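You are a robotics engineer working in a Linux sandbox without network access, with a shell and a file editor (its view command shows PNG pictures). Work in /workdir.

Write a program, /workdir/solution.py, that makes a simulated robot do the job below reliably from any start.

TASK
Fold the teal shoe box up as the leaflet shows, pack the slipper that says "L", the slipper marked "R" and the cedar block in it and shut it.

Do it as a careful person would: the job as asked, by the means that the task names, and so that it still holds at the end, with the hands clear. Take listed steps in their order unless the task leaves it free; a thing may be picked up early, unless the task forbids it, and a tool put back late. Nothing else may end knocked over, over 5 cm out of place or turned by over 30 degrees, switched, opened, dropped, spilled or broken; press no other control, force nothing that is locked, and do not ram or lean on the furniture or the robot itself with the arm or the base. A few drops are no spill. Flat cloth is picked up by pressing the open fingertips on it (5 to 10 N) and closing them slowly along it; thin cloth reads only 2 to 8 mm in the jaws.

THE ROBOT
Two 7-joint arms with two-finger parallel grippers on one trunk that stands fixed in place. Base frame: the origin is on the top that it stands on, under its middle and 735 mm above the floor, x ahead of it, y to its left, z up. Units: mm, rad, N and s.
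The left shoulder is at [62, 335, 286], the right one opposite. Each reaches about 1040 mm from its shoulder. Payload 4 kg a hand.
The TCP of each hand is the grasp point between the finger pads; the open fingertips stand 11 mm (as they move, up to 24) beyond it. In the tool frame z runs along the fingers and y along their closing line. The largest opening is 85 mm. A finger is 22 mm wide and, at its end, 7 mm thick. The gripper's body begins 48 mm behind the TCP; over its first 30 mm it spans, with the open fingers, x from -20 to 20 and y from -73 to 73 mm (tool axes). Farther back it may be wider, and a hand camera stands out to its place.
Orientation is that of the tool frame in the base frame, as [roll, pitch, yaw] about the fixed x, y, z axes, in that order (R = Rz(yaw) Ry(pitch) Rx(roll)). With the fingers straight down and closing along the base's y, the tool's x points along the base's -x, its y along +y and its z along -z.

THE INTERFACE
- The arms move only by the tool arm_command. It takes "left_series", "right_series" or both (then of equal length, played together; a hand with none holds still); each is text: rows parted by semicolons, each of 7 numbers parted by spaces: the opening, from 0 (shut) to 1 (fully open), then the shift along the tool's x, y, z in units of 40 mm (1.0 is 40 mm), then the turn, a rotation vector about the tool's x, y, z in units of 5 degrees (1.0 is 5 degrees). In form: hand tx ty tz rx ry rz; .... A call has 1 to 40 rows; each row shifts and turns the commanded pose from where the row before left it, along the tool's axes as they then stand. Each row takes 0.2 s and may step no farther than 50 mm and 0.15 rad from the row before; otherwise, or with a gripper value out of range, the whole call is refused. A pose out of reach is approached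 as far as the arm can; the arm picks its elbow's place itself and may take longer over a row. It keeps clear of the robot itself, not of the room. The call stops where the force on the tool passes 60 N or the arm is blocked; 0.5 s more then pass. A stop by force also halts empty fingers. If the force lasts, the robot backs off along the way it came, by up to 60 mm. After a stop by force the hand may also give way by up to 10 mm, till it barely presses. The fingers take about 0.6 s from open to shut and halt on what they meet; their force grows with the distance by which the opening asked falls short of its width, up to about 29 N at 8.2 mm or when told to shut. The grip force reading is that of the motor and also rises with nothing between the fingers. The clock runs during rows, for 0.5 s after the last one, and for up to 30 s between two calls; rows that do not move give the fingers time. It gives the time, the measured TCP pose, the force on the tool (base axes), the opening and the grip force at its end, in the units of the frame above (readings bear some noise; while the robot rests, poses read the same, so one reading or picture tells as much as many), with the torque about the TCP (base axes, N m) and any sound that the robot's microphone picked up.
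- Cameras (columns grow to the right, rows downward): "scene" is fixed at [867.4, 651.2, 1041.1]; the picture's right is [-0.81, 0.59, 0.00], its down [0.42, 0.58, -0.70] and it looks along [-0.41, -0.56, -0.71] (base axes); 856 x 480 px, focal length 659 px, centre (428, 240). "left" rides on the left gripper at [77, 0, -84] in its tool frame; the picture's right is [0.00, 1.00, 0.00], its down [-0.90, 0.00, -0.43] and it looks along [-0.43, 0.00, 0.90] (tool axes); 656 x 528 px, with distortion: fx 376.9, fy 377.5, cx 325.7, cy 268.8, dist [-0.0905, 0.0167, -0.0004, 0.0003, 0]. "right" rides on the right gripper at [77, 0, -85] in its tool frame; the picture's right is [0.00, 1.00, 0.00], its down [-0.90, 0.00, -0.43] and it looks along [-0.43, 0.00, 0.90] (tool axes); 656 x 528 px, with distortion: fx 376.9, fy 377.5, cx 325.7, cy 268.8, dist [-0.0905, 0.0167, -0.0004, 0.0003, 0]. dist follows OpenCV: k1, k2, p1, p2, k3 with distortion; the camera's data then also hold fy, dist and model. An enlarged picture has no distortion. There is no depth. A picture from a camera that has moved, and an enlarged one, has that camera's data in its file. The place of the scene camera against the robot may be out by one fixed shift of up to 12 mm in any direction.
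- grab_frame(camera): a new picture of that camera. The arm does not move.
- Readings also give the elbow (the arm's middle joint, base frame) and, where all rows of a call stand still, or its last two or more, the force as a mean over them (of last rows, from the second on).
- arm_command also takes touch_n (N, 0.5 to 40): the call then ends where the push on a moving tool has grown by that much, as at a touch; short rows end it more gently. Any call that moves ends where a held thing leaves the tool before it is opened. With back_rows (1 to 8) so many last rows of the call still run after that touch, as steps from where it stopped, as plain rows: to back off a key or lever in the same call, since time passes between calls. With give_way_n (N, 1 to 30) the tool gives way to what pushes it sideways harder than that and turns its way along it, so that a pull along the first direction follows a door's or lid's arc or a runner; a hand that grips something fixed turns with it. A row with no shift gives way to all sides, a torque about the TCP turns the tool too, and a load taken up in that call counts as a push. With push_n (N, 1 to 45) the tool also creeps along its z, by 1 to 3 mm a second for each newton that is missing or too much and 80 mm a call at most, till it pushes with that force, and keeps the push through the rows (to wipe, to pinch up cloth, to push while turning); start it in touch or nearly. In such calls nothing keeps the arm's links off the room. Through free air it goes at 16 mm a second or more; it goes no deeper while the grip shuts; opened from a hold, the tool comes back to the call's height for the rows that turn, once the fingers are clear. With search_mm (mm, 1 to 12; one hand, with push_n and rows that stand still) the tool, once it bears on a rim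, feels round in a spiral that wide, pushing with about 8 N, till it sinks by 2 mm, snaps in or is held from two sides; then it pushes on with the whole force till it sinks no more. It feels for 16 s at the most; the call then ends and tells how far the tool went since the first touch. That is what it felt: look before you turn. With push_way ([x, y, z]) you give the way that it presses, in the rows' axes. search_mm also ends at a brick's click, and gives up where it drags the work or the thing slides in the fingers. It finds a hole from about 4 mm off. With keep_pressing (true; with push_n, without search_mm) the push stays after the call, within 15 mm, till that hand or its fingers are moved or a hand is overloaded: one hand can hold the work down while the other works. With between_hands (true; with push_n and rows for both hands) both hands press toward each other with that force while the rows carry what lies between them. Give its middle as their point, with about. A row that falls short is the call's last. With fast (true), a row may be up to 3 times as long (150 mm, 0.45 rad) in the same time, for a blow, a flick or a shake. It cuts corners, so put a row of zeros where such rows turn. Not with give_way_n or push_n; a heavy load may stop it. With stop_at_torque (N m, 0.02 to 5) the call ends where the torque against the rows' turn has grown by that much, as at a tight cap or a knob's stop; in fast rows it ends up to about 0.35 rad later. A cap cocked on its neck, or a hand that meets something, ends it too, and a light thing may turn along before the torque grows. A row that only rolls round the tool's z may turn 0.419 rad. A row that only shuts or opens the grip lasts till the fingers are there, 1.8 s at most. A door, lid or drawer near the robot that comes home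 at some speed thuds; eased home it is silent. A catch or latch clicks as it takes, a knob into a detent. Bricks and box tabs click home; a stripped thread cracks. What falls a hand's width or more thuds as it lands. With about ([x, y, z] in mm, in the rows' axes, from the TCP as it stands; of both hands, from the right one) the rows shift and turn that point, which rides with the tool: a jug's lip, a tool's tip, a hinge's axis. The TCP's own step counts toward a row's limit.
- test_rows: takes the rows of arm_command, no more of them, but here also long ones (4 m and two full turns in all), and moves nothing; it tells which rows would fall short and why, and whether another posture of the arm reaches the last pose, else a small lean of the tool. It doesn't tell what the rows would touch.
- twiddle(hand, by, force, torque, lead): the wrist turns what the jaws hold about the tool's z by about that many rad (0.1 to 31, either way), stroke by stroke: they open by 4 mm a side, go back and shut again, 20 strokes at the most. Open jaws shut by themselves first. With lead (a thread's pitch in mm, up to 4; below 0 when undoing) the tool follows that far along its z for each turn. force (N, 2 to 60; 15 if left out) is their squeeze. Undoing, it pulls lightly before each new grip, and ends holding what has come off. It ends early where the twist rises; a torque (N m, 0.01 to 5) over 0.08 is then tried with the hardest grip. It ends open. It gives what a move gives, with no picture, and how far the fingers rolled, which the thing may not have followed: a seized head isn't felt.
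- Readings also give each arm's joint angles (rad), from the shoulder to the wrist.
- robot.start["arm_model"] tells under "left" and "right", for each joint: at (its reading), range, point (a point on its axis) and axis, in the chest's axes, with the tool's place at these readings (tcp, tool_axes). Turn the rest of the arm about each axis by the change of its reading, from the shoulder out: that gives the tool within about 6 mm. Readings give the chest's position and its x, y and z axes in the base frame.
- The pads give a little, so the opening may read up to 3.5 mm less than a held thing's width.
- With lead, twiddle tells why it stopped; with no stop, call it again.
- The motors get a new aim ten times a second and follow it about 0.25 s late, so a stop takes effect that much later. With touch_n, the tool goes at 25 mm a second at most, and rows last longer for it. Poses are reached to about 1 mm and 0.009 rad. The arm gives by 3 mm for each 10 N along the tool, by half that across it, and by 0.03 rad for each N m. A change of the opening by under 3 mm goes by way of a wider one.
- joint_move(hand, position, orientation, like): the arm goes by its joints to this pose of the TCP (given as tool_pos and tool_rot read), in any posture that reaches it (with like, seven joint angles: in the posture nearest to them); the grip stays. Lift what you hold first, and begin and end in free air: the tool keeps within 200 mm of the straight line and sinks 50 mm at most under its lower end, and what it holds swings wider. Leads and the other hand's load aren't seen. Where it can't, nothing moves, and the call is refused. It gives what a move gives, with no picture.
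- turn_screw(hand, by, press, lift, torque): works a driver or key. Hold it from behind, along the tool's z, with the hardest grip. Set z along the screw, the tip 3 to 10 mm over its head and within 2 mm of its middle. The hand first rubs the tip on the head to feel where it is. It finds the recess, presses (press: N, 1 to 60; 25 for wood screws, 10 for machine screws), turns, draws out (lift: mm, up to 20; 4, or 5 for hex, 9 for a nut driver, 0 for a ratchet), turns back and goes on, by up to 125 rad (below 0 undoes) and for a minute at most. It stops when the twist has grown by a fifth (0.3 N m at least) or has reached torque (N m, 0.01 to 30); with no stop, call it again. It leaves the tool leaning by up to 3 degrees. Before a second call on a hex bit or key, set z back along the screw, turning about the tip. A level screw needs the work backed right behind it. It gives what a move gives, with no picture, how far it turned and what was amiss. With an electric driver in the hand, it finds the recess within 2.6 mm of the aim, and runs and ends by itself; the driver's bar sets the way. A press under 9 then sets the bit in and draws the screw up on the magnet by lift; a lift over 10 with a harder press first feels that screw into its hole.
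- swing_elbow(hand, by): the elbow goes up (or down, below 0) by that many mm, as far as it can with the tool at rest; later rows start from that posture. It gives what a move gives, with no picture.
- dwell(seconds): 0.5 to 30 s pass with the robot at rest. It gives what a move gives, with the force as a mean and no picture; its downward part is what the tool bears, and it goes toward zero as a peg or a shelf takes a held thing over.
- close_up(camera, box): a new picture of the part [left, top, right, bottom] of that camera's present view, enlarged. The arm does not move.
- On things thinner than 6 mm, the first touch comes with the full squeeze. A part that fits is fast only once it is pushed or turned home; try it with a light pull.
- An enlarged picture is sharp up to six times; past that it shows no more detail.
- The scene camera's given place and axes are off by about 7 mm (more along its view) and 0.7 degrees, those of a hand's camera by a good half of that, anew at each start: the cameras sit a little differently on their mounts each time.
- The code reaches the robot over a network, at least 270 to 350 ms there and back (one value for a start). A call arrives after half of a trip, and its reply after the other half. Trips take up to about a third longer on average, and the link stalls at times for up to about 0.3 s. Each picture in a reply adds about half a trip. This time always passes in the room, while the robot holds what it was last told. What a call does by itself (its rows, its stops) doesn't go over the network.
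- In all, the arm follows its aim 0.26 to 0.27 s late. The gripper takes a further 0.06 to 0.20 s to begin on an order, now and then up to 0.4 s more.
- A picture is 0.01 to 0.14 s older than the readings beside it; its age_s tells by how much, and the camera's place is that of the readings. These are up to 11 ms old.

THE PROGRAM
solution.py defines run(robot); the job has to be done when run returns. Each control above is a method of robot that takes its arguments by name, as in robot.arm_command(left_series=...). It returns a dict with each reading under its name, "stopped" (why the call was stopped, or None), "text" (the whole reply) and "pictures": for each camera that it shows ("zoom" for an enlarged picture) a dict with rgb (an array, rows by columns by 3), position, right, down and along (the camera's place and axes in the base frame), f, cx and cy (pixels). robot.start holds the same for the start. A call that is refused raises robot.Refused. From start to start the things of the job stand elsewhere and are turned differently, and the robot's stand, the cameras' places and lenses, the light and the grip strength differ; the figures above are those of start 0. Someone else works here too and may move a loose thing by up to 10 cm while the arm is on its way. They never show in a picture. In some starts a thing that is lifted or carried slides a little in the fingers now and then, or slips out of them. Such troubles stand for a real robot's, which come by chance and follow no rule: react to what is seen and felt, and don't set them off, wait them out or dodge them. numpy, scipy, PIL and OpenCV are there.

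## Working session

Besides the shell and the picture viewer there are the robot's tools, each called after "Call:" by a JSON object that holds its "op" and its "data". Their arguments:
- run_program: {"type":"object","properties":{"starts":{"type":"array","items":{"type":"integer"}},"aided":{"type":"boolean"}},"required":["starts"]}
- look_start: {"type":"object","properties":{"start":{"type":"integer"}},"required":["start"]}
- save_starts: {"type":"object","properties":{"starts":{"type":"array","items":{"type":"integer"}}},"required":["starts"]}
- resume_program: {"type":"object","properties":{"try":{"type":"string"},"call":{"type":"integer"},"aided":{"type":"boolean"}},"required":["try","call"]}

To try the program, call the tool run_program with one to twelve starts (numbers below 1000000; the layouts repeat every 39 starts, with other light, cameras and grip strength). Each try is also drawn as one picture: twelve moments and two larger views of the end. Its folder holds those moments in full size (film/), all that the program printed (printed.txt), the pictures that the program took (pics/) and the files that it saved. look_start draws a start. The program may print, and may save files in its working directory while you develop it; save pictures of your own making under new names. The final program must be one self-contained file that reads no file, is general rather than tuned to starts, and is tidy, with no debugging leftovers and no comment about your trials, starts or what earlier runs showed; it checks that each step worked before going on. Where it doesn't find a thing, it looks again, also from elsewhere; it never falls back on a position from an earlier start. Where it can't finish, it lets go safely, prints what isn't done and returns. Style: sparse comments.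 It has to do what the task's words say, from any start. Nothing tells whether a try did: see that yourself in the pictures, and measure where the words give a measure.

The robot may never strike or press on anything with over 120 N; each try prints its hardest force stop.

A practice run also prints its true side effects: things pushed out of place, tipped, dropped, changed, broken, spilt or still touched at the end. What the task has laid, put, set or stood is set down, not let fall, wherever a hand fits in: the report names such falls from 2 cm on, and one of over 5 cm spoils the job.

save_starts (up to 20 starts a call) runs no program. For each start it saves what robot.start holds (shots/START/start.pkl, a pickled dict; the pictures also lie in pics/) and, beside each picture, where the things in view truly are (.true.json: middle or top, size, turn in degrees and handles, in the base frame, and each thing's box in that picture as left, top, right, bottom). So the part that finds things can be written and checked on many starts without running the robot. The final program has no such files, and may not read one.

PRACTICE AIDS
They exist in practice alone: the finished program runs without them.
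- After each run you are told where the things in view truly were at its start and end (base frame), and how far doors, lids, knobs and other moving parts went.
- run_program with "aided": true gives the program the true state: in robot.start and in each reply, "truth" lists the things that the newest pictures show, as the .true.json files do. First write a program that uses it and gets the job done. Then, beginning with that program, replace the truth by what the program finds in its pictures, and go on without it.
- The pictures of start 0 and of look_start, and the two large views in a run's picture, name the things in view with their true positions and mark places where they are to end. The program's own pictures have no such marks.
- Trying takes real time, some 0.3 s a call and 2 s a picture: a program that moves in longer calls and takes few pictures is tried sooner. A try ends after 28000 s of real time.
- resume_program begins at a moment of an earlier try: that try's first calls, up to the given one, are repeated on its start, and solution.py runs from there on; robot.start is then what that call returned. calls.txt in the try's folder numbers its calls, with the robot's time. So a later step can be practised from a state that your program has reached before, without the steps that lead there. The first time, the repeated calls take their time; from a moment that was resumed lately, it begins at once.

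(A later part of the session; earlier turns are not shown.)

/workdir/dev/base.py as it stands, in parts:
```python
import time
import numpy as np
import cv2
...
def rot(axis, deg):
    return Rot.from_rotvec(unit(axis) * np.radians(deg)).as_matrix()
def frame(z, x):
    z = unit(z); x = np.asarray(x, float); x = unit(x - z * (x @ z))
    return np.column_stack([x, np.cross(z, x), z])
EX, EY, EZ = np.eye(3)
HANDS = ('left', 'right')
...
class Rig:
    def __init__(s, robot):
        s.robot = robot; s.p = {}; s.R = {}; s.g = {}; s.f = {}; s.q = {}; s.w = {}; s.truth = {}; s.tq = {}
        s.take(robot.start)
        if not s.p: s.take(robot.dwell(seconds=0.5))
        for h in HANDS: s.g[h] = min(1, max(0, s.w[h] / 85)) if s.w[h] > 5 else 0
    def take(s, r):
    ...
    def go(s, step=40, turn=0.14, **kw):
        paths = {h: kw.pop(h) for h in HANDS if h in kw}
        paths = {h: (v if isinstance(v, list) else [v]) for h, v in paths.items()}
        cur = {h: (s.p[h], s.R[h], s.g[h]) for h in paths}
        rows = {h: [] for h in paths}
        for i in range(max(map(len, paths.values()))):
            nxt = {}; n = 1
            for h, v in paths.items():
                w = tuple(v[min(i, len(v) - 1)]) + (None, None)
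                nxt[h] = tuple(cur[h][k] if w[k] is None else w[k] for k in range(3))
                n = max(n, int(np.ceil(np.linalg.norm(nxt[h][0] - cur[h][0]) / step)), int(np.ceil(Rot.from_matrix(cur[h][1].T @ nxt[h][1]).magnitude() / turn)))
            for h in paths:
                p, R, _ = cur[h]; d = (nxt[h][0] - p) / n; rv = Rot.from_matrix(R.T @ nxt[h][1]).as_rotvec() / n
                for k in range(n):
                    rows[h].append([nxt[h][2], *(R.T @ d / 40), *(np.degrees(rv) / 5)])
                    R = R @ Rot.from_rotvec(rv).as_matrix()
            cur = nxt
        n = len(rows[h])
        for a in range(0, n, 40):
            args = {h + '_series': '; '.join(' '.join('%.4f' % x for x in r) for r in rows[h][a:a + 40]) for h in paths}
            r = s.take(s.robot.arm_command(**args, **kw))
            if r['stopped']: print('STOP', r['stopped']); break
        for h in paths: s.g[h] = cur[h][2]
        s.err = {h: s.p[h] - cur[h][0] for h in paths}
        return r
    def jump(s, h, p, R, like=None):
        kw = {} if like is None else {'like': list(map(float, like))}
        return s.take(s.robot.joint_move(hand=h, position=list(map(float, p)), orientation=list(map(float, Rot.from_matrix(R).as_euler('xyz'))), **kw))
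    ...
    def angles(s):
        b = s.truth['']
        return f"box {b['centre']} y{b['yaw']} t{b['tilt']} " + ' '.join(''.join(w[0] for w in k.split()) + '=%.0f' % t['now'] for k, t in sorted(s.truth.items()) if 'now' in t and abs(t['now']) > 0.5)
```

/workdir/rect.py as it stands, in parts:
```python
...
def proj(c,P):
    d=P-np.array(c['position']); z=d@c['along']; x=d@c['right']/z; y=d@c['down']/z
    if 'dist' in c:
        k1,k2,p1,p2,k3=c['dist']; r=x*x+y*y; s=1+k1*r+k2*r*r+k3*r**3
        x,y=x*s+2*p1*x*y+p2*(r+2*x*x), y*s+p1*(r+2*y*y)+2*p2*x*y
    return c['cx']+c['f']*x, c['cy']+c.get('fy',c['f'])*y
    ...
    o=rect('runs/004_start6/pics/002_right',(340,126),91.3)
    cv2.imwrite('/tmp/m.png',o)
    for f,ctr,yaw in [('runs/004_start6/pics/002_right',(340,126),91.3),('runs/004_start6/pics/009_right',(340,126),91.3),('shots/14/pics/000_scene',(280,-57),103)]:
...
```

```bash
cd /workdir; python3 - <<'E'
s=open('dev/base.py').read()
s=s.replace("import time\n","import time, re, builtins\n_log = open('log.txt', 'w')\ndef print(*a): builtins.print(*a, file=_log, flush=True)\n")
s=s.replace("        for h in HANDS: s.g[h] =","        s.cp = dict(s.p); s.cR = dict(s.R)\n        for h in HANDS: s.g[h] =")
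s=s.replace("cur = {h: (s.p[h], s.R[h], s.g[h]) for h in paths}","cur = {h: (s.cp[h], s.cR[h], s.g[h]) for h in paths}; poses = {h: [cur[h]] for h in paths}")
s=s.replace("                    R = R @ Rot.from_rotvec(rv).as_matrix()\n","                    R = R @ Rot.from_rotvec(rv).as_matrix(); poses[h].append((p + d * (k + 1), R, nxt[h][2]))\n")
s=s.replace("""            if r['stopped']: print('STOP', r['stopped']); break
        for h in paths: s.g[h] = cur[h][2]
""","""            if r['stopped']: print('STOP', r['stopped'][:90]); break
        for h in paths:
            s.cp[h], s.cR[h], s.g[h] = cur[h]
            if r['stopped']:
                m = re.search(r'row (\\d+)', r['stopped'])
                if m:
                    k = a + int(m.group(1)); p0, p1 = poses[h][k - 1][0], poses[h][k][0]; d = p1 - p0
                    s.cp[h] = p0 + d * ((s.p[h] - p0) @ d) / (d @ d + 1e-9); s.cR[h] = poses[h][k][1]
            elif 'push_n' in kw or 'give_way_n' in kw:
                s.cp[h] = s.p[h]
""")
s=s.replace("        kw = {} if like","        s.cp[h], s.cR[h] = np.array(p, float), R\n        kw = {} if like")
s+='''
def setup(robot):
    global r, B, c, W, T, rep
    r = Rig(robot)
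    def setbox():
        global B, c
        b = r.truth['']; B = rot(EZ, b['yaw'] - 90); c = np.array(b['centre']) * [1, 1, 0]
    r.setbox = setbox; setbox()
    W = lambda *p: c + B @ np.array(p, float)
    def T(p, z=-EZ, x=-EX, g=0):
        R = B @ frame(z, x); return (W(*p) - R[:, 2] * 24.5, R, g)
    def rep(n, h='left'):
        o = HANDS[h == 'left']
        print(n, 'tip', B.T @ (r.p[h] + r.R[h][:, 2] * 24.5 - c), 'F', B.T @ r.f[h], 'Fo', B.T @ r.f[o], r.angles())
def wait(t): return r.take(r.robot.dwell(seconds=t))
def extra(o): return [l for l in o['text'].split('\\n') if not re.match('(left|right)[_ ]|chest|clock', l)]
'''
open('dev/base.py','w').write(s)
E
cat > dev/e3.py <<'E'
def run(robot):
    setup(robot)
    zr = [0, 0.4, -1]
    r.go(right=[T((-30, -60, 200), zr), T((-30, -60, 8), zr)], left=[T((160, 60, 200), x=EX + 0.01 * EY), T((165, 50, 52), x=EX)])
    for d in [(0,0,0),(0,0,1),(0,0,1),(0,0,-2),(5,0,0),(5,0,0),(-10,0,0),(0,20,0),(0,-20,0),(0,20,0),(0,-20,0),(0,0,0),(0,0,0)]:
        r.go(left=(r.cp['left'] + d,)); print(d, r.err['left'], np.degrees(Rot.from_matrix(r.cR['left'].T @ r.R['left']).as_rotvec()))
    o = r.go(right=[(None,)] * 5, push_n=15, keep_pressing=True); rep('hold', 'right'); print(extra(o))
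    r.go(left=T((165, 50, -1), x=EX)); rep('down')
    o = r.go(left=T((150, 50, -1), x=EX), touch_n=3, step=1); rep('touch')
    e = (B.T @ (r.p['left'] - c))[0] - 11 - 1
    for a in [10, 20, 30, 45, 60]:
        t = np.radians(a); o = r.go(left=T((e - 73 + 11 + 73 * np.cos(t) + 1.5 * np.sin(t), 50, -1 + 73 * np.sin(t)), x=EX), step=4); wait(1); rep(a)
    if r.truth['front wall']['now'] < 20: return
    r.go(left=[T((165, 50, 60), x=EX), T((165, 50, 10), x=EX)]); rep('rel')
    for a in [90, 105, 120, 135, 150]:
        t = np.radians(a); r.go(left=[T((160, 50, 10), x=EX), T((130, 50, 15), x=EX), T((74 + 12.5, 50, 50), x=EX), T((74 + 11 + 55 * np.cos(t) + 1.5 * np.sin(t), 50, 2 + 55 * np.sin(t)), x=EX)], step=10); wait(2); rep(a)
        r.go(left=[T((85, 50, 55), x=EX), T((160, 50, 50), x=EX)], step=10); print('rel', r.angles()); wait(5); print('5s', r.angles());
    wait(30); print('30s', r.angles())
    wait(30); print('60s', r.angles())
E
cat dev/base.py dev/e3.py > solution.py; cat > last.sh <<'E'
cat $(ls -d /workdir/runs/* | sort -V | tail -1)/log.txt
E
```

```text
(no output)
```

Call:
{"op": "run_program", "data": {"starts": [6], "aided": true}}

```text
start 6: the program ran to its end; ended at 45 s after 27 calls; force stops 0; side effects: sandal box is still touched; picture: runs/007_start6/film.png
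truly, at the start (base frame, mm): teal shoe box middle [340.0, 126.0, 2.0], turned 91.0 degrees; slipper middle [228.0, 494.0, 25.0], turned 135.0 degrees; teal shoe box inside top [336.0, 126.0, 3.0], turned 91.0 degrees; slipper middle [295.0, 559.0, 25.0], turned 132.0 degrees; cedar block middle [168.0, 624.0, 17.0], turned 48.0 degrees; teal shoe box left outer wall middle [343.0, -19.0, 2.0], turned to 0.0 degrees (shut 90.0, open 0.0); teal shoe box left front ear middle [452.0, -10.0, 2.0], turned to -0.0 degrees (shut 90.0, open 0.0); teal shoe box left wall top middle [344.0, -59.0, 2.0], turned to 0.0 degrees (shut 90.0, open 0.0); teal shoe box front wall middle [450.0, 129.0, 2.0], turned to 0.0 degrees (shut 90.0, open 0.0); teal shoe box left inner wall middle [345.0, -98.0, 2.0], turned to 0.0 degrees (shut 90.0, open 0.0); teal shoe box left back ear middle [234.0, -15.0, 2.0], turned to 0.0 degrees (shut 90.0, open 0.0); white work board middle [230.0, 559.0, 4.0], turned 44.0 degrees; teal shoe box back wall middle [229.0, 123.0, 2.0], turned to -0.0 degrees (shut 90.0, open 0.0); teal shoe box right outer wall middle [336.0, 271.0, 2.0], turned to 0.0 degrees (shut 90.0, open 0.0); teal shoe box right front ear middle [446.0, 267.0, 2.0], turned to 0.0 degrees (shut 90.0, open 0.0); teal shoe box right inner wall middle [334.0, 350.0, 2.0], turned to 0.0 degrees (shut 90.0, open 0.0)
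truly, at the end (base frame, mm): teal shoe box middle [340.0, 128.0, 2.0], turned 91.0 degrees; teal shoe box inside top [336.0, 128.0, 3.0], turned 91.0 degrees; slipper middle [295.0, 559.0, 25.0], turned 132.0 degrees; teal shoe box left outer wall middle [344.0, -17.0, 2.0], turned to 0.0 degrees (shut 90.0, open 0.0); teal shoe box front wall middle [450.0, 131.0, 2.0], turned to 1.2 degrees (shut 90.0, open 0.0); teal shoe box back wall middle [229.0, 125.0, 2.0], turned to 0.0 degrees (shut 90.0, open 0.0); teal shoe box left back ear middle [234.0, -14.0, 2.0], turned to 0.0 degrees (shut 90.0, open 0.0); teal shoe box left wall top middle [345.0, -57.0, 2.0], turned to -0.0 degrees (shut 90.0, open 0.0); teal shoe box right front ear middle [446.0, 269.0, 2.0], turned to -0.0 degrees (shut 90.0, open 0.0); teal shoe box left front ear middle [453.0, -8.0, 2.0], turned to 0.0 degrees (shut 90.0, open 0.0); teal shoe box left inner wall middle [346.0, -96.0, 2.0], turned to -0.0 degrees (shut 90.0, open 0.0); teal shoe box right outer wall middle [336.0, 273.0, 2.0], turned to 0.0 degrees (shut 90.0, open 0.0); teal shoe box left lid wing middle [122.0, -3.0, 2.0], turned to 0.0 degrees (shut 90.0, open 0.0); teal shoe box lid middle [121.0, 122.0, 2.0], turned to -0.0 degrees (shut 90.0, open 0.0); teal shoe box right wall top middle [335.0, 313.0, 2.0], turned to -0.0 degrees (shut 90.0, open 0.0); teal shoe box right back ear middle [227.0, 264.0, 2.0], turned to 0.0 degrees (shut 90.0, open 0.0)
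truly, parts that move: teal shoe box left outer wall turns from 90 (shut) to 0 (open) degrees: 0 at the start, 0 to 0 on the way, 0 at the end; teal shoe box left front ear turns from 90 (shut) to 0 (open) degrees: -0 at the start, -0 to -0 on the way, 0 at the end; teal shoe box left wall top turns from 90 (shut) to 0 (open) degrees: 0 at the start, 0 to 0 on the way, -0 at the end; teal shoe box front wall turns from 90 (shut) to 0 (open) degrees: 0 at the start, 0 to 1.3 on the way, 1.2 at the end; teal shoe box left inner wall turns from 90 (shut) to 0 (open) degrees: 0 at the start, 0 to 0 on the way, -0 at the end; teal shoe box left back ear turns from 90 (shut) to 0 (open) degrees: 0 at the start, 0 to 0 on the way, 0 at the end; teal shoe box back wall turns from 90 (shut) to 0 (open) degrees: -0 at the start, -0 to -0 on the way, 0 at the end; teal shoe box right outer wall turns from 90 (shut) to 0 (open) degrees: 0 at the start, 0 to 0 on the way, 0 at the end
```

```bash
sh /workdir/last.sh
```

```text
(0, 0, 0) [-1.2  0.8 -0.6] [ 0.1 -0.2  0.2]
(0, 0, 1) [-0.7  0.4 -0.2] [ 0.1 -0.2  0.2]
(0, 0, 1) [-0.3  0.8 -0.2] [ 0.1 -0.2  0.2]
(0, 0, -2) [-0.5  0.5 -0.4] [ 0.1 -0.2  0.2]
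(5, 0, 0) [ 0.1  0.1 -1.4] [ 0.1 -0.3  0.2]
(5, 0, 0) [ 0.6  0.8 -0.4] [ 0.1 -0.3  0.2]
(-10, 0, 0) [-0.   0.9  0.1] [ 0.1 -0.1  0.2]
(0, 20, 0) [-0.2  3.6 -0.8] [ 0.1 -0.2  0.2]
(0, -20, 0) [-2.3  3.5 -2.7] [ 0.2 -0.2  0.1]
(0, 20, 0) [-1.9  1.7 -2. ] [ 0.1 -0.2  0.2]
(0, -20, 0) [-0.1  1.1 -0.4] [ 0.2 -0.2  0.1]
(0, 0, 0) [-0.8  0.6 -0.3] [ 0.1 -0.2  0.2]
(0, 0, 0) [-0.8  0.6 -0.4] [ 0.1 -0.2  0.2]
hold tip [-30.1 -56.5   2.8] F [-0.8 -4.2 13.2] Fo [ 0.2 -0.4  0.9] box [340.0, 128.0, 2.0] y91.0 t0 
[]
down tip [164.5  50.9  -1.5] F [-0.3 -0.8 -0.2] Fo [-1.4 -5.1 14.3] box [340.0, 128.0, 2.0] y91.0 t0 
STOP stopped in row 12 (left hand): the force on the tool changed by as much as was asked; the 
touch tip [157.5  50.   -0.6] F [ 0.7  0.1 -0.4] Fo [-1.7 -4.2 13.5] box [340.0, 128.0, 2.0] y91.0 t0 fw=1
10 tip [156.5  50.3  10.6] F [-0.1 -0.2 -0.4] Fo [-1.5 -4.2 13.3] box [340.0, 128.0, 2.0] y91.0 t0 fw=1
20 tip [153.2  50.3  23.6] F [-0.2  0.   0.5] Fo [-0.9 -4.8 14.4] box [340.0, 128.0, 2.0] y91.0 t0 fw=1
30 tip [148.4  50.9  34.6] F [ 0.8 -0.1  0.5] Fo [-1.6 -4.5 13.5] box [340.0, 128.0, 2.0] y91.0 t0 fw=1
45 tip [136.1  51.2  49.7] F [0.5 0.3 0.4] Fo [-1.8 -3.9 13.5] box [340.0, 128.0, 2.0] y91.0 t0 fw=1
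60 tip [120.5  50.5  62. ] F [-0.4 -0.3 -0.6] Fo [-1.4 -3.7 14. ] box [340.0, 128.0, 2.0] y91.0 t0 fw=1
```

```bash
cd /workdir; cat > dev/e3.py <<'E'
def run(robot):
    setup(robot)
    zr = [0, 0.4, -1]
    zl = [-0.35, 0, -1]
    L = lambda x, z: (T((x, 50, z), zl, EX)[0] + T((x, 50, z), zl, EX)[1][:, 0] * 11, T((x, 50, z), zl, EX)[1], 0)
    r.go(right=[T((-30, -60, 200), zr), T((-30, -60, 8), zr)], left=[T((160, 60, 200), x=EX + 0.01 * EY), T((165, 50, 12), x=EX)])
    o = r.go(right=[(None,)] * 5, push_n=15, keep_pressing=True); rep('hold', 'right'); print(extra(o))
    r.go(left=T((161, 50, -1), x=EX)); rep('down')
    r.go(left=[(None,)] * 4, push_n=5, push_way=[-1, 0, 0]); rep('push')
    e = (B.T @ (r.p['left'] - c))[0] - 11
    def A(a):
        t = np.radians(a); return T((e - 73 + 11 + 73 * np.cos(t) + 1.5 * np.sin(t), 50, -1 + 73 * np.sin(t)), x=EX)
    o = r.go(left=[(None,)] * 2 + [A(a) for a in range(0, 41, 4)], push_n=5, push_way=[-1, 0, 0]); rep(40); print(extra(o))
    if r.truth['front wall']['now'] < 20:
        r.go(left=[T((175, 50, 60), x=EX), T((175, 50, -20), x=EX), L(150, -25), L(140, -25), L(135, 0), L(115, 25)], step=10); rep('under')
    r.go(left=[L(160, 30)]); rep('rel')
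    for a in [60, 90, 105, 120, 135, 150]:
        def P(a):
            t = np.radians(a); return L(74 + 50 * np.cos(t) + 1.5 * np.sin(t), 1.5 + 50 * np.sin(t) - 1.5 * np.cos(t))
        a0 = int(r.truth['front wall']['now'])
        r.go(left=[L(160, 10), L(130, 10)] + [P(k) for k in range(15, a + 1, 15)], step=10); wait(2); rep(a)
        r.go(left=[P(k) for k in range(a, 14, -15)] + [L(160, 10)], step=10); print('rel', r.angles()); wait(5); print('5s', r.angles());
    wait(30); print('30s', r.angles())
    wait(30); print('60s', r.angles())
E
cat dev/base.py dev/e3.py > solution.py
```

```text
(no output)
```

Call:
{"op": "run_program", "data": {"starts": [6], "aided": true}}

```text
start 6: the program ran to its end; ended at 189 s after 33 calls; force stops 0; side effects: sandal box is still touched; picture: runs/008_start6/film.png
truly, at the start (base frame, mm): teal shoe box middle [340.0, 126.0, 2.0], turned 91.0 degrees; slipper middle [228.0, 494.0, 25.0], turned 135.0 degrees; teal shoe box inside top [336.0, 126.0, 3.0], turned 91.0 degrees; slipper middle [295.0, 559.0, 25.0], turned 132.0 degrees; cedar block middle [168.0, 624.0, 17.0], turned 48.0 degrees; teal shoe box left outer wall middle [343.0, -19.0, 2.0], turned to 0.0 degrees (shut 90.0, open 0.0); teal shoe box left front ear middle [452.0, -10.0, 2.0], turned to -0.0 degrees (shut 90.0, open 0.0); teal shoe box left wall top middle [344.0, -59.0, 2.0], turned to 0.0 degrees (shut 90.0, open 0.0); teal shoe box front wall middle [450.0, 129.0, 2.0], turned to 0.0 degrees (shut 90.0, open 0.0); teal shoe box left inner wall middle [345.0, -98.0, 2.0], turned to 0.0 degrees (shut 90.0, open 0.0); teal shoe box left back ear middle [234.0, -15.0, 2.0], turned to 0.0 degrees (shut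 90.0, open 0.0); white work board middle [230.0, 559.0, 4.0], turned 44.0 degrees; teal shoe box back wall middle [229.0, 123.0, 2.0], turned to -0.0 degrees (shut 90.0, open 0.0); teal shoe box right outer wall middle [336.0, 271.0, 2.0], turned to 0.0 degrees (shut 90.0, open 0.0); teal shoe box right front ear middle [446.0, 267.0, 2.0], turned to 0.0 degrees (shut 90.0, open 0.0); teal shoe box right inner wall middle [334.0, 350.0, 2.0], turned to 0.0 degrees (shut 90.0, open 0.0)
truly, at the end (base frame, mm): teal shoe box middle [332.0, 132.0, 2.0], turned 96.0 degrees; slipper middle [228.0, 494.0, 25.0], turned 135.0 degrees; teal shoe box inside top [328.0, 131.0, 3.0], turned 96.0 degrees; slipper middle [295.0, 559.0, 25.0], turned 132.0 degrees; cedar block middle [168.0, 624.0, 17.0], turned 48.0 degrees; teal shoe box left outer wall middle [347.0, -12.0, 2.0], turned to 0.0 degrees (shut 90.0, open 0.0); teal shoe box back wall middle [222.0, 120.0, 2.0], turned to 0.0 degrees (shut 90.0, open 0.0); teal shoe box left back ear middle [238.0, -18.0, 2.0], turned to 0.0 degrees (shut 90.0, open 0.0); teal shoe box front wall middle [413.0, 141.0, 37.0], turned to 77.2 degrees (shut 90.0, open 0.0); teal shoe box left wall top middle [351.0, -52.0, 2.0], turned to -0.0 degrees (shut 90.0, open 0.0); teal shoe box left front ear middle [428.0, 3.0, 36.0], turned to -1.2 degrees (shut 90.0, open 0.0); teal shoe box right front ear middle [399.0, 279.0, 36.0], turned to -1.2 degrees (shut 90.0, open 0.0); teal shoe box left inner wall middle [355.0, -91.0, 2.0], turned to -0.0 degrees (shut 90.0, open 0.0); teal shoe box left lid wing middle [125.0, -16.0, 2.0], turned to 0.0 degrees (shut 90.0, open 0.0); teal shoe box lid middle [114.0, 109.0, 2.0], turned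 to -0.0 degrees (shut 90.0, open 0.0); teal shoe box right outer wall middle [317.0, 276.0, 2.0], turned to 0.0 degrees (shut 90.0, open 0.0)
truly, parts that move: teal shoe box left outer wall turns from 90 (shut) to 0 (open) degrees: 0 at the start, 0 to 0 on the way, 0 at the end; teal shoe box left front ear turns from 90 (shut) to 0 (open) degrees: -0 at the start, -1.8 to -0 on the way, -1.2 at the end; teal shoe box left wall top turns from 90 (shut) to 0 (open) degrees: 0 at the start, 0 to 0 on the way, -0 at the end; teal shoe box front wall turns from 90 (shut) to 0 (open) degrees: 0 at the start, 0 to 135.4 on the way, 77.2 at the end; teal shoe box left inner wall turns from 90 (shut) to 0 (open) degrees: 0 at the start, 0 to 0 on the way, -0 at the end; teal shoe box left back ear turns from 90 (shut) to 0 (open) degrees: 0 at the start, 0 to 0 on the way, 0 at the end; teal shoe box back wall turns from 90 (shut) to 0 (open) degrees: -0 at the start, -0 to -0 on the way, 0 at the end; teal shoe box right outer wall turns from 90 (shut) to 0 (open) degrees: 0 at the start, 0 to 0 on the way, 0 at the end
```

```bash
sh /workdir/last.sh
```

```text
hold tip [-30.  -56.6   3. ] F [ 0.5 -5.9 13.4] Fo [ 0.1  0.2 -0.4] box [340.0, 127.0, 2.0] y91.0 t0 
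[]
down tip [159.5  51.8  -1.5] F [ 0.5  0.5 -0.1] Fo [-0.1 -5.4 13.5] box [340.0, 127.0, 2.0] y91.0 t0 
push tip [156.5  52.   -1.5] F [ 5.1  2.  -0.7] Fo [-1.7 -4.4 13.8] box [339.0, 127.0, 2.0] y92.0 t0 
40 tip [125.3  49.4  45.4] F [-0.8  0.2 -0.1] Fo [-2.5 -4.6 13.7] box [338.0, 128.0, 2.0] y92.0 t0 
[]
under tip [128.3  53.   24. ] F [ 6.6  1.5 -0.2] Fo [-4.6 -1.3 15.6] box [333.0, 131.0, 2.0] y95.0 t0 fw=37
rel tip [169.7  49.9  29.4] F [ 0.9  0.5 -0.2] Fo [-5.  -2.6 15.7] box [333.0, 131.0, 2.0] y95.0 t0 fw=14
60 tip [112.9  49.6  40.4] F [ 3.1 -1.2  0. ] Fo [-4.5 -1.4 15.1] box [331.0, 131.0, 2.0] y95.0 t0 fw=53
rel box [331.0, 131.0, 2.0] y95.0 t0 fw=27
5s box [331.0, 131.0, 2.0] y96.0 t0 fw=27
90 tip [87.6 50.3 48.7] F [ 5.2 -1.2  0.5] Fo [-4.4 -0.4 16.1] box [331.0, 132.0, 2.0] y96.0 t0 fw=75
rel box [331.0, 132.0, 2.0] y96.0 t0 fw=40
5s box [331.0, 132.0, 2.0] y96.0 t0 fw=40
105 tip [75.4 49.9 46.8] F [ 3.1 -0.2  0.6] Fo [-3.9 -0.9 14.2] box [331.0, 132.0, 2.0] y96.0 t0 fw=88
rel box [331.0, 132.0, 2.0] y96.0 t0 fw=48
5s box [331.0, 132.0, 2.0] y96.0 t0 fw=48
120 tip [62.8 50.  41.1] F [ 4.2 -0.2  1. ] Fo [-3.8 -0.4 14.5] box [331.0, 132.0, 2.0] y96.0 t0 fw=103
rel box [331.0, 132.0, 2.0] y96.0 t0 fw=57
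5s box [331.0, 132.0, 2.0] y96.0 t0 fw=57
135 tip [52.3 49.9 34.7] F [2.5 0.9 4. ] Fo [-3.1 -0.3 15.1] box [331.0, 132.0, 2.0] y96.0 t0 fw=120
rel box [331.0, 132.0, 2.0] y96.0 t0 fw=67
5s box [331.0, 132.0, 2.0] y96.0 t0 fw=67
150 tip [44.2 49.9 26.4] F [ 1.4 -0.5  6.3] Fo [-2.6 -1.6 16.2] box [331.0, 132.0, 2.0] y96.0 t0 fw=135 lfe=-2 rfe=-2
rel box [331.0, 132.0, 2.0] y96.0 t0 fw=77 lfe=-1 rfe=-1
5s box [331.0, 132.0, 2.0] y96.0 t0 fw=77 lfe=-1 rfe=-1
30s box [332.0, 132.0, 2.0] y96.0 t0 fw=77 lfe=-1 rfe=-1
60s box [332.0, 132.0, 2.0] y96.0 t0 fw=77 lfe=-1 rfe=-1
```

```bash
cd /workdir; python3 - <<'E'
from rect import *
outs=[]
for i in range(39):
    f=f'shots/{i}/pics/000_scene'; c=json.load(open(f+'.json')); im=cv2.imread(f+'.png')
    k=1/5.5
    xs,ys=np.meshgrid(np.arange(-450,800,1/k),np.arange(-880,880,1/k),indexing='ij')
    u,v=proj(c,np.stack([xs,ys,xs*0],-1)); o=cv2.remap(cv2.GaussianBlur(im,(0,0),0.8),np.float32(u),np.float32(v),cv2.INTER_LINEAR)
    for x in range(-400,800,200):
        for y in range(-800,801,200): cv2.circle(o,(int((y+880)*k),int((x+450)*k)),2 if x==0 and y==0 else 1,(0,0,255),-1)
    cv2.putText(o,str(i),(5,20),0,0.7,(255,0,0),2); outs.append(o)
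outs+= [outs[0]*0]*3
cv2.imwrite('/tmp/m.png',np.vstack([np.hstack(outs[i:i+6]) for i in range(0,42,6)]))
E
```

```text
(no output)
```

View /tmp/m.png

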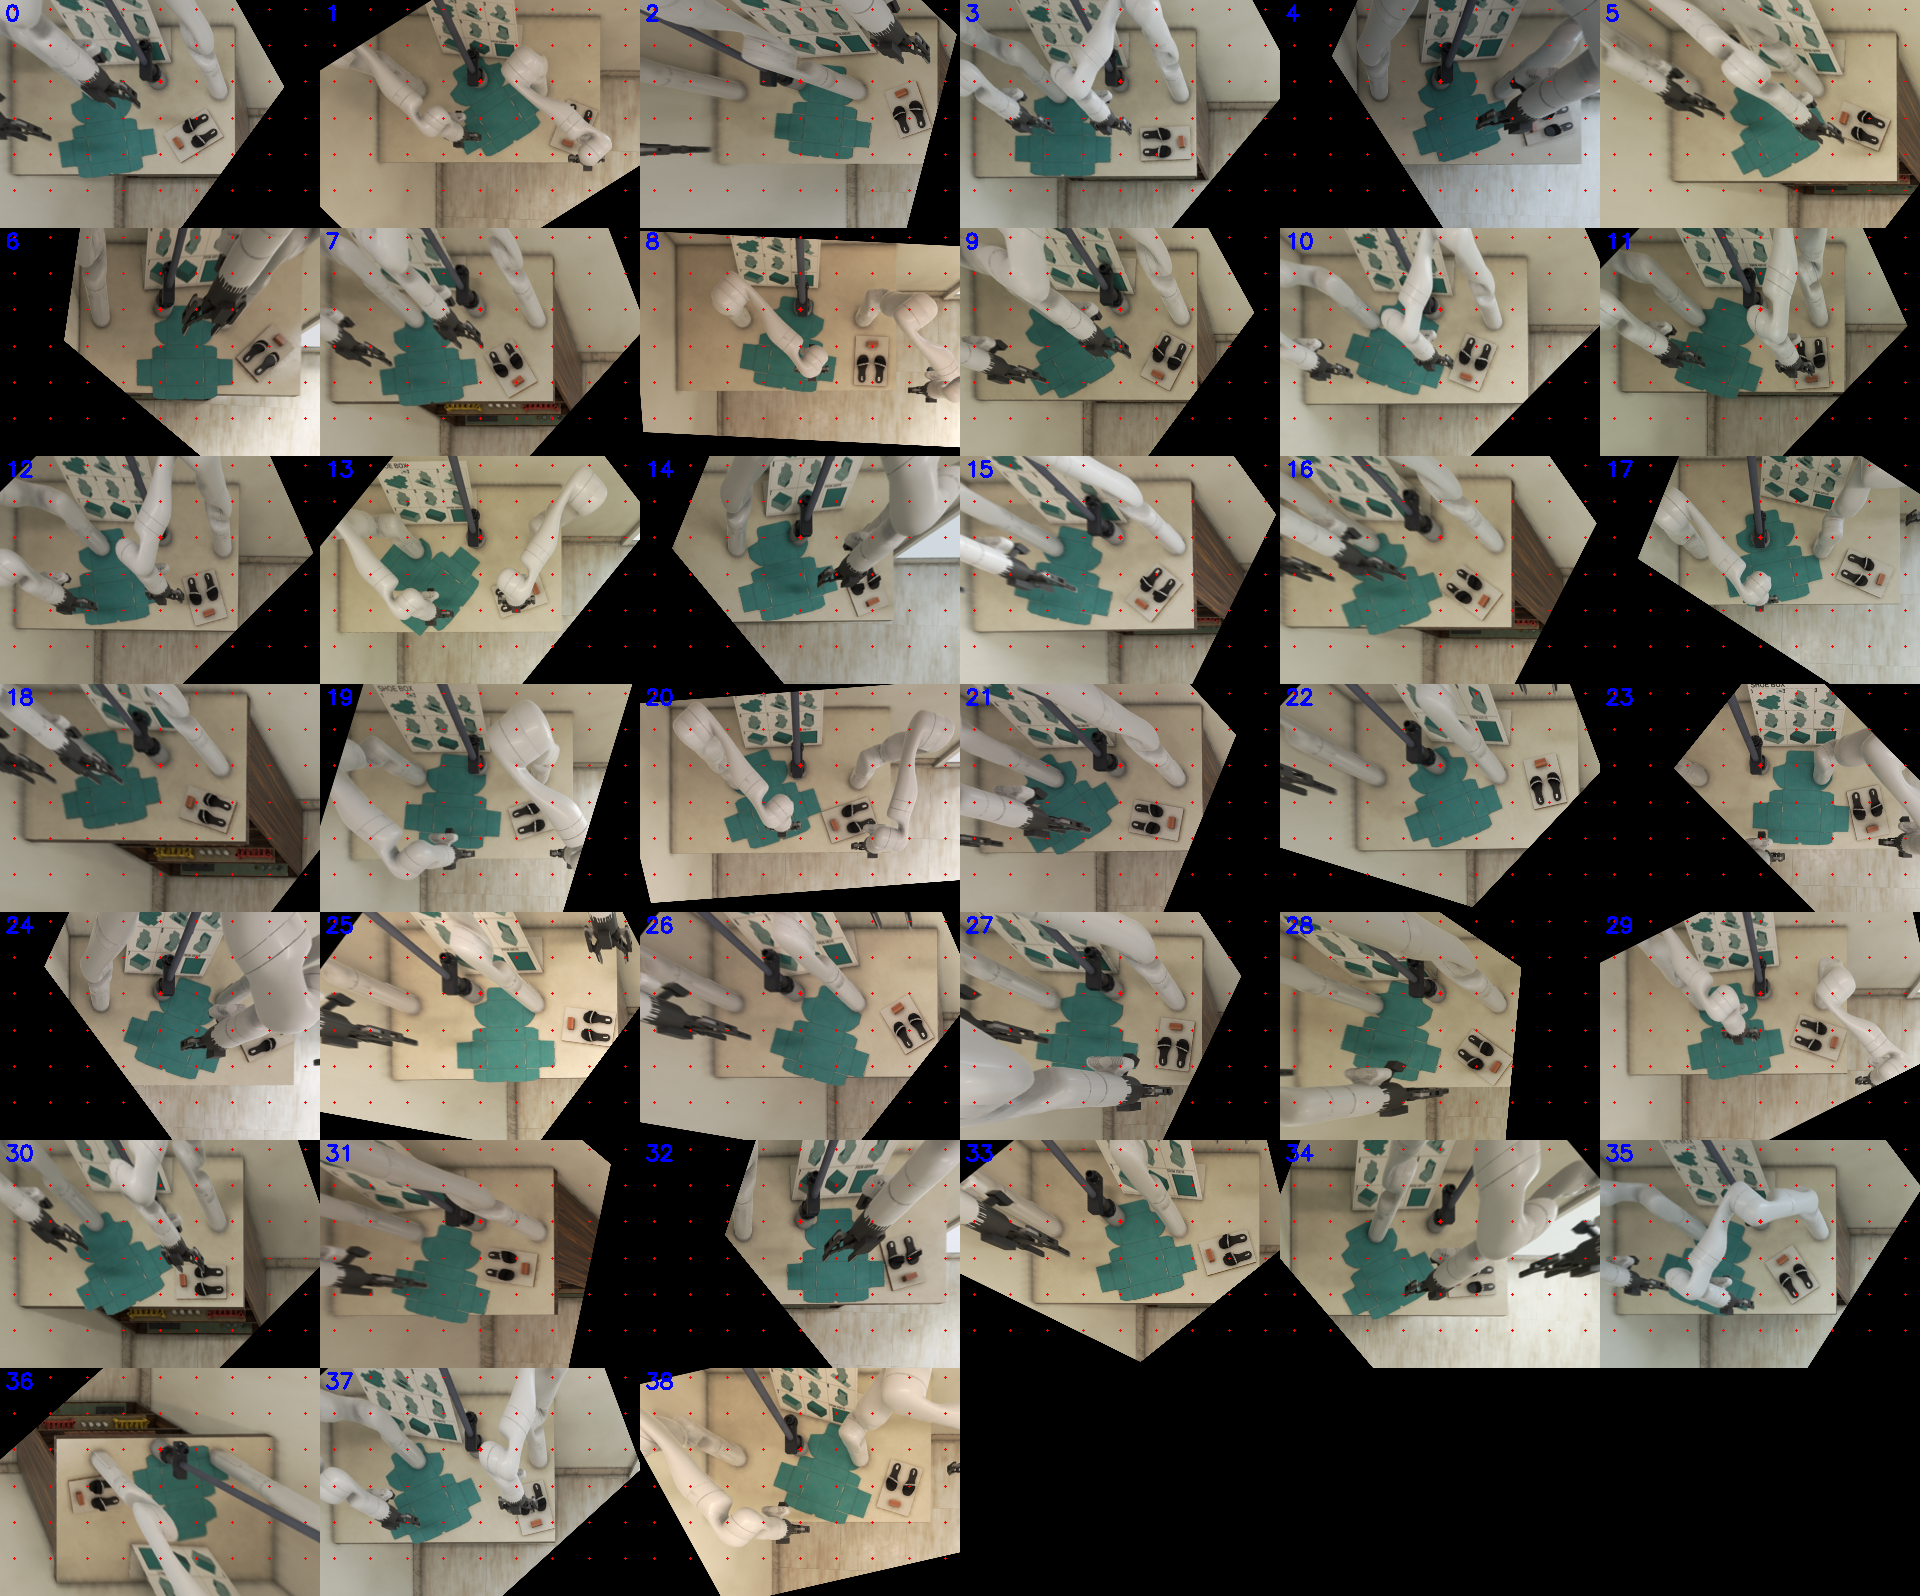

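```bash
cd /workdir; python3 - <<'E'
s=open('dev/base.py').read()
s=s.replace("        n = len(rows[h])\n","        n = len(rows[h]); q0 = dict(s.q)\n")
s=s.replace("        s.err = {h","        for h in paths: _tr.write(repr((h, q0[h].tolist(), [(np.array(p, float).tolist(), R.tolist()) for p, R, _ in poses[h]], s.q[h].tolist(), bool(r['stopped']))) + '\\n'); _tr.flush()\n        s.err = {h")
s=s.replace("_log = open","_tr = open('trace.txt', 'w')\n_log = open")
s+='''
def tiplen(g): return np.interp(g, [0, .25, .5, .75, 1], [24.5, 24.3, 22.3, 18, 11.3])
def TP(p, z=-EZ, x=-EX, g=0, off=(0, 0, 0)):
    R = B @ frame(z, x); return (W(*p) - R @ (np.array(off, float) + [0, 0, tiplen(g)]), R, g)
def press(h, n, keep=True, rows=4):
    return r.go(**{h: [(None,)] * rows}, push_n=n, keep_pressing=keep, push_way=list(map(float, r.cR[h].T @ -EZ)))
'''
open('dev/base.py','w').write(s)
E
cat > dev/e4.py <<'E'
def run(robot):
    setup(robot)
    r.go(left=(np.array([400, 350, 300.]),), right=[TP((0, 0, 100), g=1), TP((0, 0, 8), g=1)])
    press('right', 10, False); rep('press', 'right')
    r.go(right=(np.array([400, -230, r.cp['right'][2]]), frame(-EZ, -EX)), step=10, turn=0.05, push_n=10); rep('drag', 'right'); print(r.tq['right'])
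    r.go(right=(r.cp['right'] + [0, 0, 40],)); r.setbox(); r.cp['right'] = r.p['right']
    zr = [0, 0.5, -1]
    r.go(right=[TP((-20, -130, 40), zr, -EY, 1, (11, 0, 0)), TP((-20, -130, 8), zr, -EY, 1, (11, 0, 0))]); print(r.q, r.err)
    press('right', 35); rep('hold', 'right')
    zl = [-0.27, 0, -1]
    L = lambda x, z: TP((x, 70, z), zl, -EX, 0, (11, 0, 0))
    r.go(left=[L(160, 150), L(152, -3)]); rep('down'); print(r.q, r.err)
    pw = list(map(float, r.cR['left'].T @ -EX))
    r.go(left=[(None,)] * 4, push_n=10, push_way=pw); rep('push')
    p0 = r.cp['left'].copy()
    def A(a):
        t = np.radians(a); return (p0 + [73 * (np.cos(t) - 1), 0, 73 * np.sin(t)],)
    o = r.go(left=[(None,)] * 2 + [A(a) for a in range(0, 21, 4)], push_n=10, push_way=pw); rep(20)
    r.go(left=L(160, 20)); rep('rel'); r.cp['left'] = r.p['left']
    def P(a):
        t = np.radians(a); return L(74 + 60 * np.cos(t) + 1.5 * np.sin(t), 1.5 + 60 * np.sin(t) - 1.5 * np.cos(t))
    zl = [-0.7, 0, -1]
    r.go(left=[L(160, -15), L(140, -15)] + [P(a) for a in range(0, 50, 10)], step=10)
    for a in [60, 75, 90, 105, 120, 135, 150, 160, 150, 135, 120, 105, 90, 75]:
        zl = [-0.7 if a < 80 else -.27, 0, -1]
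        r.setbox(); r.go(left=P(a), step=5); wait(4); t = np.radians(r.truth['front wall']['now']); f = B.T @ r.f['left']
        print(a, 'M %.3f' % (0.06 * (f[0] * np.sin(t) - f[2] * np.cos(t))), f, r.angles())
    zl = -EZ
    r.go(left=[L(120, 100), L(30, 100), L(30, 55)])
    for a in [80, 60, 40, 20, 2]:
        t = np.radians(a); q = lambda t: L(74 - 23.5 + 55 * np.cos(t), 3 + 55 * np.sin(t))
        r.go(left=[q(u) for u in np.linspace(1.6, t, 5)], step=10); wait(4);  t = np.radians(r.truth['front wall']['now']); f = B.T @ r.f['left']
        print(a, 'M %.3f' % (0.055 * (f[0] * np.sin(t) - f[2] * np.cos(t))), f, r.angles())
        r.go(left=[q(u) for u in np.linspace(t, 1.9, 5)], step=10); print('rel', r.angles())
    r.go(left=(r.cp['left'] + [0, 0, 100],), right=(r.cp['right'] + [0, 0, 100],))
E
cat dev/base.py dev/e4.py > solution.py
```

```text
(no output)
```

Call:
{"op": "run_program", "data": {"starts": [34], "aided": true}}

```text
start 34: the program ran to its end; ended at 186 s after 56 calls; force stops 0; side effects: none; picture: runs/009_start34/film.png
truly, at the start (base frame, mm): teal shoe box middle [331.0, -258.0, 2.0], turned 118.0 degrees; slipper middle [351.0, 246.0, 25.0], turned -85.0 degrees; teal shoe box inside top [328.0, -260.0, 3.0], turned 118.0 degrees; slipper middle [258.0, 240.0, 25.0], turned -88.0 degrees; cedar block middle [313.0, 108.0, 17.0], turned -172.0 degrees; teal shoe box front wall middle [429.0, -206.0, 2.0], turned to 0.0 degrees (shut 90.0, open 0.0); teal shoe box left front ear middle [493.0, -329.0, 2.0], turned to -0.0 degrees (shut 90.0, open 0.0); teal shoe box left outer wall middle [399.0, -386.0, 2.0], turned to 0.0 degrees (shut 90.0, open 0.0); teal shoe box left wall top middle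 [418.0, -421.0, 2.0], turned to 0.0 degrees (shut 90.0, open 0.0); teal shoe box right front ear middle [363.0, -84.0, 2.0], turned to -0.0 degrees (shut 90.0, open 0.0); teal shoe box left inner wall middle [436.0, -456.0, 2.0], turned to 0.0 degrees (shut 90.0, open 0.0); teal shoe box right outer wall middle [263.0, -130.0, 2.0], turned to 0.0 degrees (shut 90.0, open 0.0); white work board middle [308.0, 198.0, 4.0], turned -176.0 degrees; teal shoe box back wall middle [233.0, -309.0, 2.0], turned to -0.0 degrees (shut 90.0, open 0.0); teal shoe box left back ear middle [300.0, -431.0, 2.0], turned to 0.0 degrees (shut 90.0, open 0.0); teal shoe box right wall top middle [245.0, -94.0, 2.0], turned to 0.0 degrees (shut 90.0, open 0.0)
truly, at the end (base frame, mm): teal shoe box middle [369.0, -243.0, 2.0], turned 114.0 degrees; slipper middle [351.0, 246.0, 25.0], turned -85.0 degrees; teal shoe box inside top [365.0, -245.0, 3.0], turned 114.0 degrees; slipper middle [258.0, 240.0, 25.0], turned -88.0 degrees; cedar block middle [313.0, 108.0, 17.0], turned -172.0 degrees; teal shoe box left outer wall middle [427.0, -376.0, 2.0], turned to 0.0 degrees (shut 90.0, open 0.0); teal shoe box left front ear middle [525.0, -325.0, 2.0], turned to 0.0 degrees (shut 90.0, open 0.0); teal shoe box left wall top middle [444.0, -412.0, 2.0], turned to -0.0 degrees (shut 90.0, open 0.0); teal shoe box front wall middle [469.0, -198.0, 2.0], turned to -0.0 degrees (shut 90.0, open 0.0); teal shoe box left back ear middle [325.0, -414.0, 2.0], turned to 0.0 degrees (shut 90.0, open 0.0); teal shoe box back wall middle [267.0, -288.0, 2.0], turned to 0.0 degrees (shut 90.0, open 0.0); teal shoe box right outer wall middle [310.0, -111.0, 2.0], turned to 0.0 degrees (shut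 90.0, open 0.0); teal shoe box right front ear middle [412.0, -72.0, 2.0], turned to 0.0 degrees (shut 90.0, open 0.0); teal shoe box left inner wall middle [460.0, -448.0, 2.0], turned to 0.0 degrees (shut 90.0, open 0.0); teal shoe box right wall top middle [293.0, -74.0, 2.0], turned to -0.0 degrees (shut 90.0, open 0.0); teal shoe box right inner wall middle [278.0, -38.0, 2.0], turned to -0.0 degrees (shut 90.0, open 0.0)
truly, parts that move: teal shoe box front wall turns from 90 (shut) to 0 (open) degrees: 0 at the start, 0 to 0.1 on the way, -0 at the end; teal shoe box left front ear turns from 90 (shut) to 0 (open) degrees: -0 at the start, -0 to -0 on the way, 0 at the end; teal shoe box left outer wall turns from 90 (shut) to 0 (open) degrees: 0 at the start, 0 to 0 on the way, 0 at the end; teal shoe box left wall top turns from 90 (shut) to 0 (open) degrees: 0 at the start, 0 to 0 on the way, -0 at the end; teal shoe box right front ear turns from 90 (shut) to 0 (open) degrees: -0 at the start, -0 to -0 on the way, 0 at the end; teal shoe box left inner wall turns from 90 (shut) to 0 (open) degrees: 0 at the start, 0 to 0 on the way, 0 at the end; teal shoe box right outer wall turns from 90 (shut) to 0 (open) degrees: 0 at the start, 0 to 0 on the way, 0 at the end; teal shoe box back wall turns from 90 (shut) to 0 (open) degrees: -0 at the start, -0 to -0 on the way, 0 at the end
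```

```bash
sh /workdir/last.sh
```

```text
press tip [  0.2  -0.9 -11. ] F [-0.2  0.5 11. ] Fo [-0.3  0.1  0.1] box [331.0, -258.0, 2.0] y118.0 t0 
drag tip [ 72.4  -7.3 -12.4] F [-2.3 -0.3  8.5] Fo [-0.2  0.5 -0.1] box [369.0, -243.0, 2.0] y114.0 t0 
[-0.1  0.   0.1]
STOP stopped in row 1 (right hand): the held thing left the tool; the commanded pose is now the
{'left': array([-0.8,  0.2, -0.8,  1.8,  0.1,  1.3,  3.1]), 'right': array([-0.8,  2. , -2.2,  2.1,  1.5,  2. ,  3.1])} {'right': array([-0.5, 52.9, 26.9])}
hold tip [  2.3 -68.5  18.8] F [-0.1 -0.2 -0.6] Fo [ 0.2 -0.1 -0.2] box [369.0, -243.0, 2.0] y114.0 t0 
down tip [162.9  67.4   2.2] F [-1.6  4.  11.4] Fo [-0.7 -0.6  0.2] box [369.0, -243.0, 2.0] y114.0 t0 
{'left': array([ 0.5,  1.2, -0.6,  0.9,  0.3,  1.2,  1.9]), 'right': array([-0.8,  2. , -2.2,  2.2,  1.5,  2. ,  3.1])} {'left': array([ 1.3, -2.3,  8.1])}
push tip [157.3  69.8   1.9] F [ 3.9 -0.3  8.9] Fo [-0.9 -0.6  0.2] box [369.0, -243.0, 2.0] y114.0 t0 
20 tip [131.4  81.8  20.8] F [-0.2  0.3 -0.3] Fo [-0.5  0.3  0.4] box [369.0, -243.0, 2.0] y114.0 t0 
rel tip [170.7  71.   17.3] F [-1.3  0.1 -0.5] Fo [-0.7 -0.4  0. ] box [369.0, -243.0, 2.0] y114.0 t0 
60 M -0.000 [0.7 0.  0. ] box [369.0, -243.0, 2.0] y114.0 t0 
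75 M -0.018 [-0.  -0.5  0.3] box [369.0, -243.0, 2.0] y114.0 t0 
90 M 0.036 [-0.2 -0.4 -0.6] box [369.0, -243.0, 2.0] y114.0 t0 
105 M -0.054 [-0.7 -0.   0.9] box [369.0, -243.0, 2.0] y114.0 t0 
120 M -0.006 [ 0.4 -0.5  0.1] box [369.0, -243.0, 2.0] y114.0 t0 
135 M -0.042 [ 0.3 -1.   0.7] box [369.0, -243.0, 2.0] y114.0 t0 
150 M 0.012 [-0.  -0.5 -0.2] box [369.0, -243.0, 2.0] y114.0 t0 
160 M 0.048 [-0.1 -0.1 -0.8] box [369.0, -243.0, 2.0] y114.0 t0 
150 M 0.000 [-0.1 -0.1  0. ] box [369.0, -243.0, 2.0] y114.0 t0 
135 M -0.030 [-0.9  0.3  0.5] box [369.0, -243.0, 2.0] y114.0 t0 
120 M -0.054 [0.3 1.  0.9] box [369.0, -243.0, 2.0] y114.0 t0 
105 M 0.018 [-0.3  0.1 -0.3] box [369.0, -243.0, 2.0] y114.0 t0 
90 M 0.060 [ 0.8  0.1 -1. ] box [369.0, -243.0, 2.0] y114.0 t0 
75 M 0.060 [-0.6 -0.2 -1. ] box [369.0, -243.0, 2.0] y114.0 t0 
80 M -0.006 [-0.4 -0.   0.1] box [369.0, -243.0, 2.0] y114.0 t0 
rel box [369.0, -243.0, 2.0] y114.0 t0 
60 M 0.011 [ 0.5  0.1 -0.2] box [369.0, -243.0, 2.0] y114.0 t0 
rel box [369.0, -243.0, 2.0] y114.0 t0 
40 M -0.033 [ 0.3 -0.3  0.6] box [369.0, -243.0, 2.0] y114.0 t0 
rel box [369.0, -243.0, 2.0] y114.0 t0 
20 M -0.011 [0.3 0.7 0.2] box [369.0, -243.0, 2.0] y114.0 t0 
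rel box [369.0, -243.0, 2.0] y114.0 t0 
2 M -0.017 [ 0.2 -0.2  0.3] box [369.0, -243.0, 2.0] y114.0 t0 
rel box [369.0, -243.0, 2.0] y114.0 t0 
```

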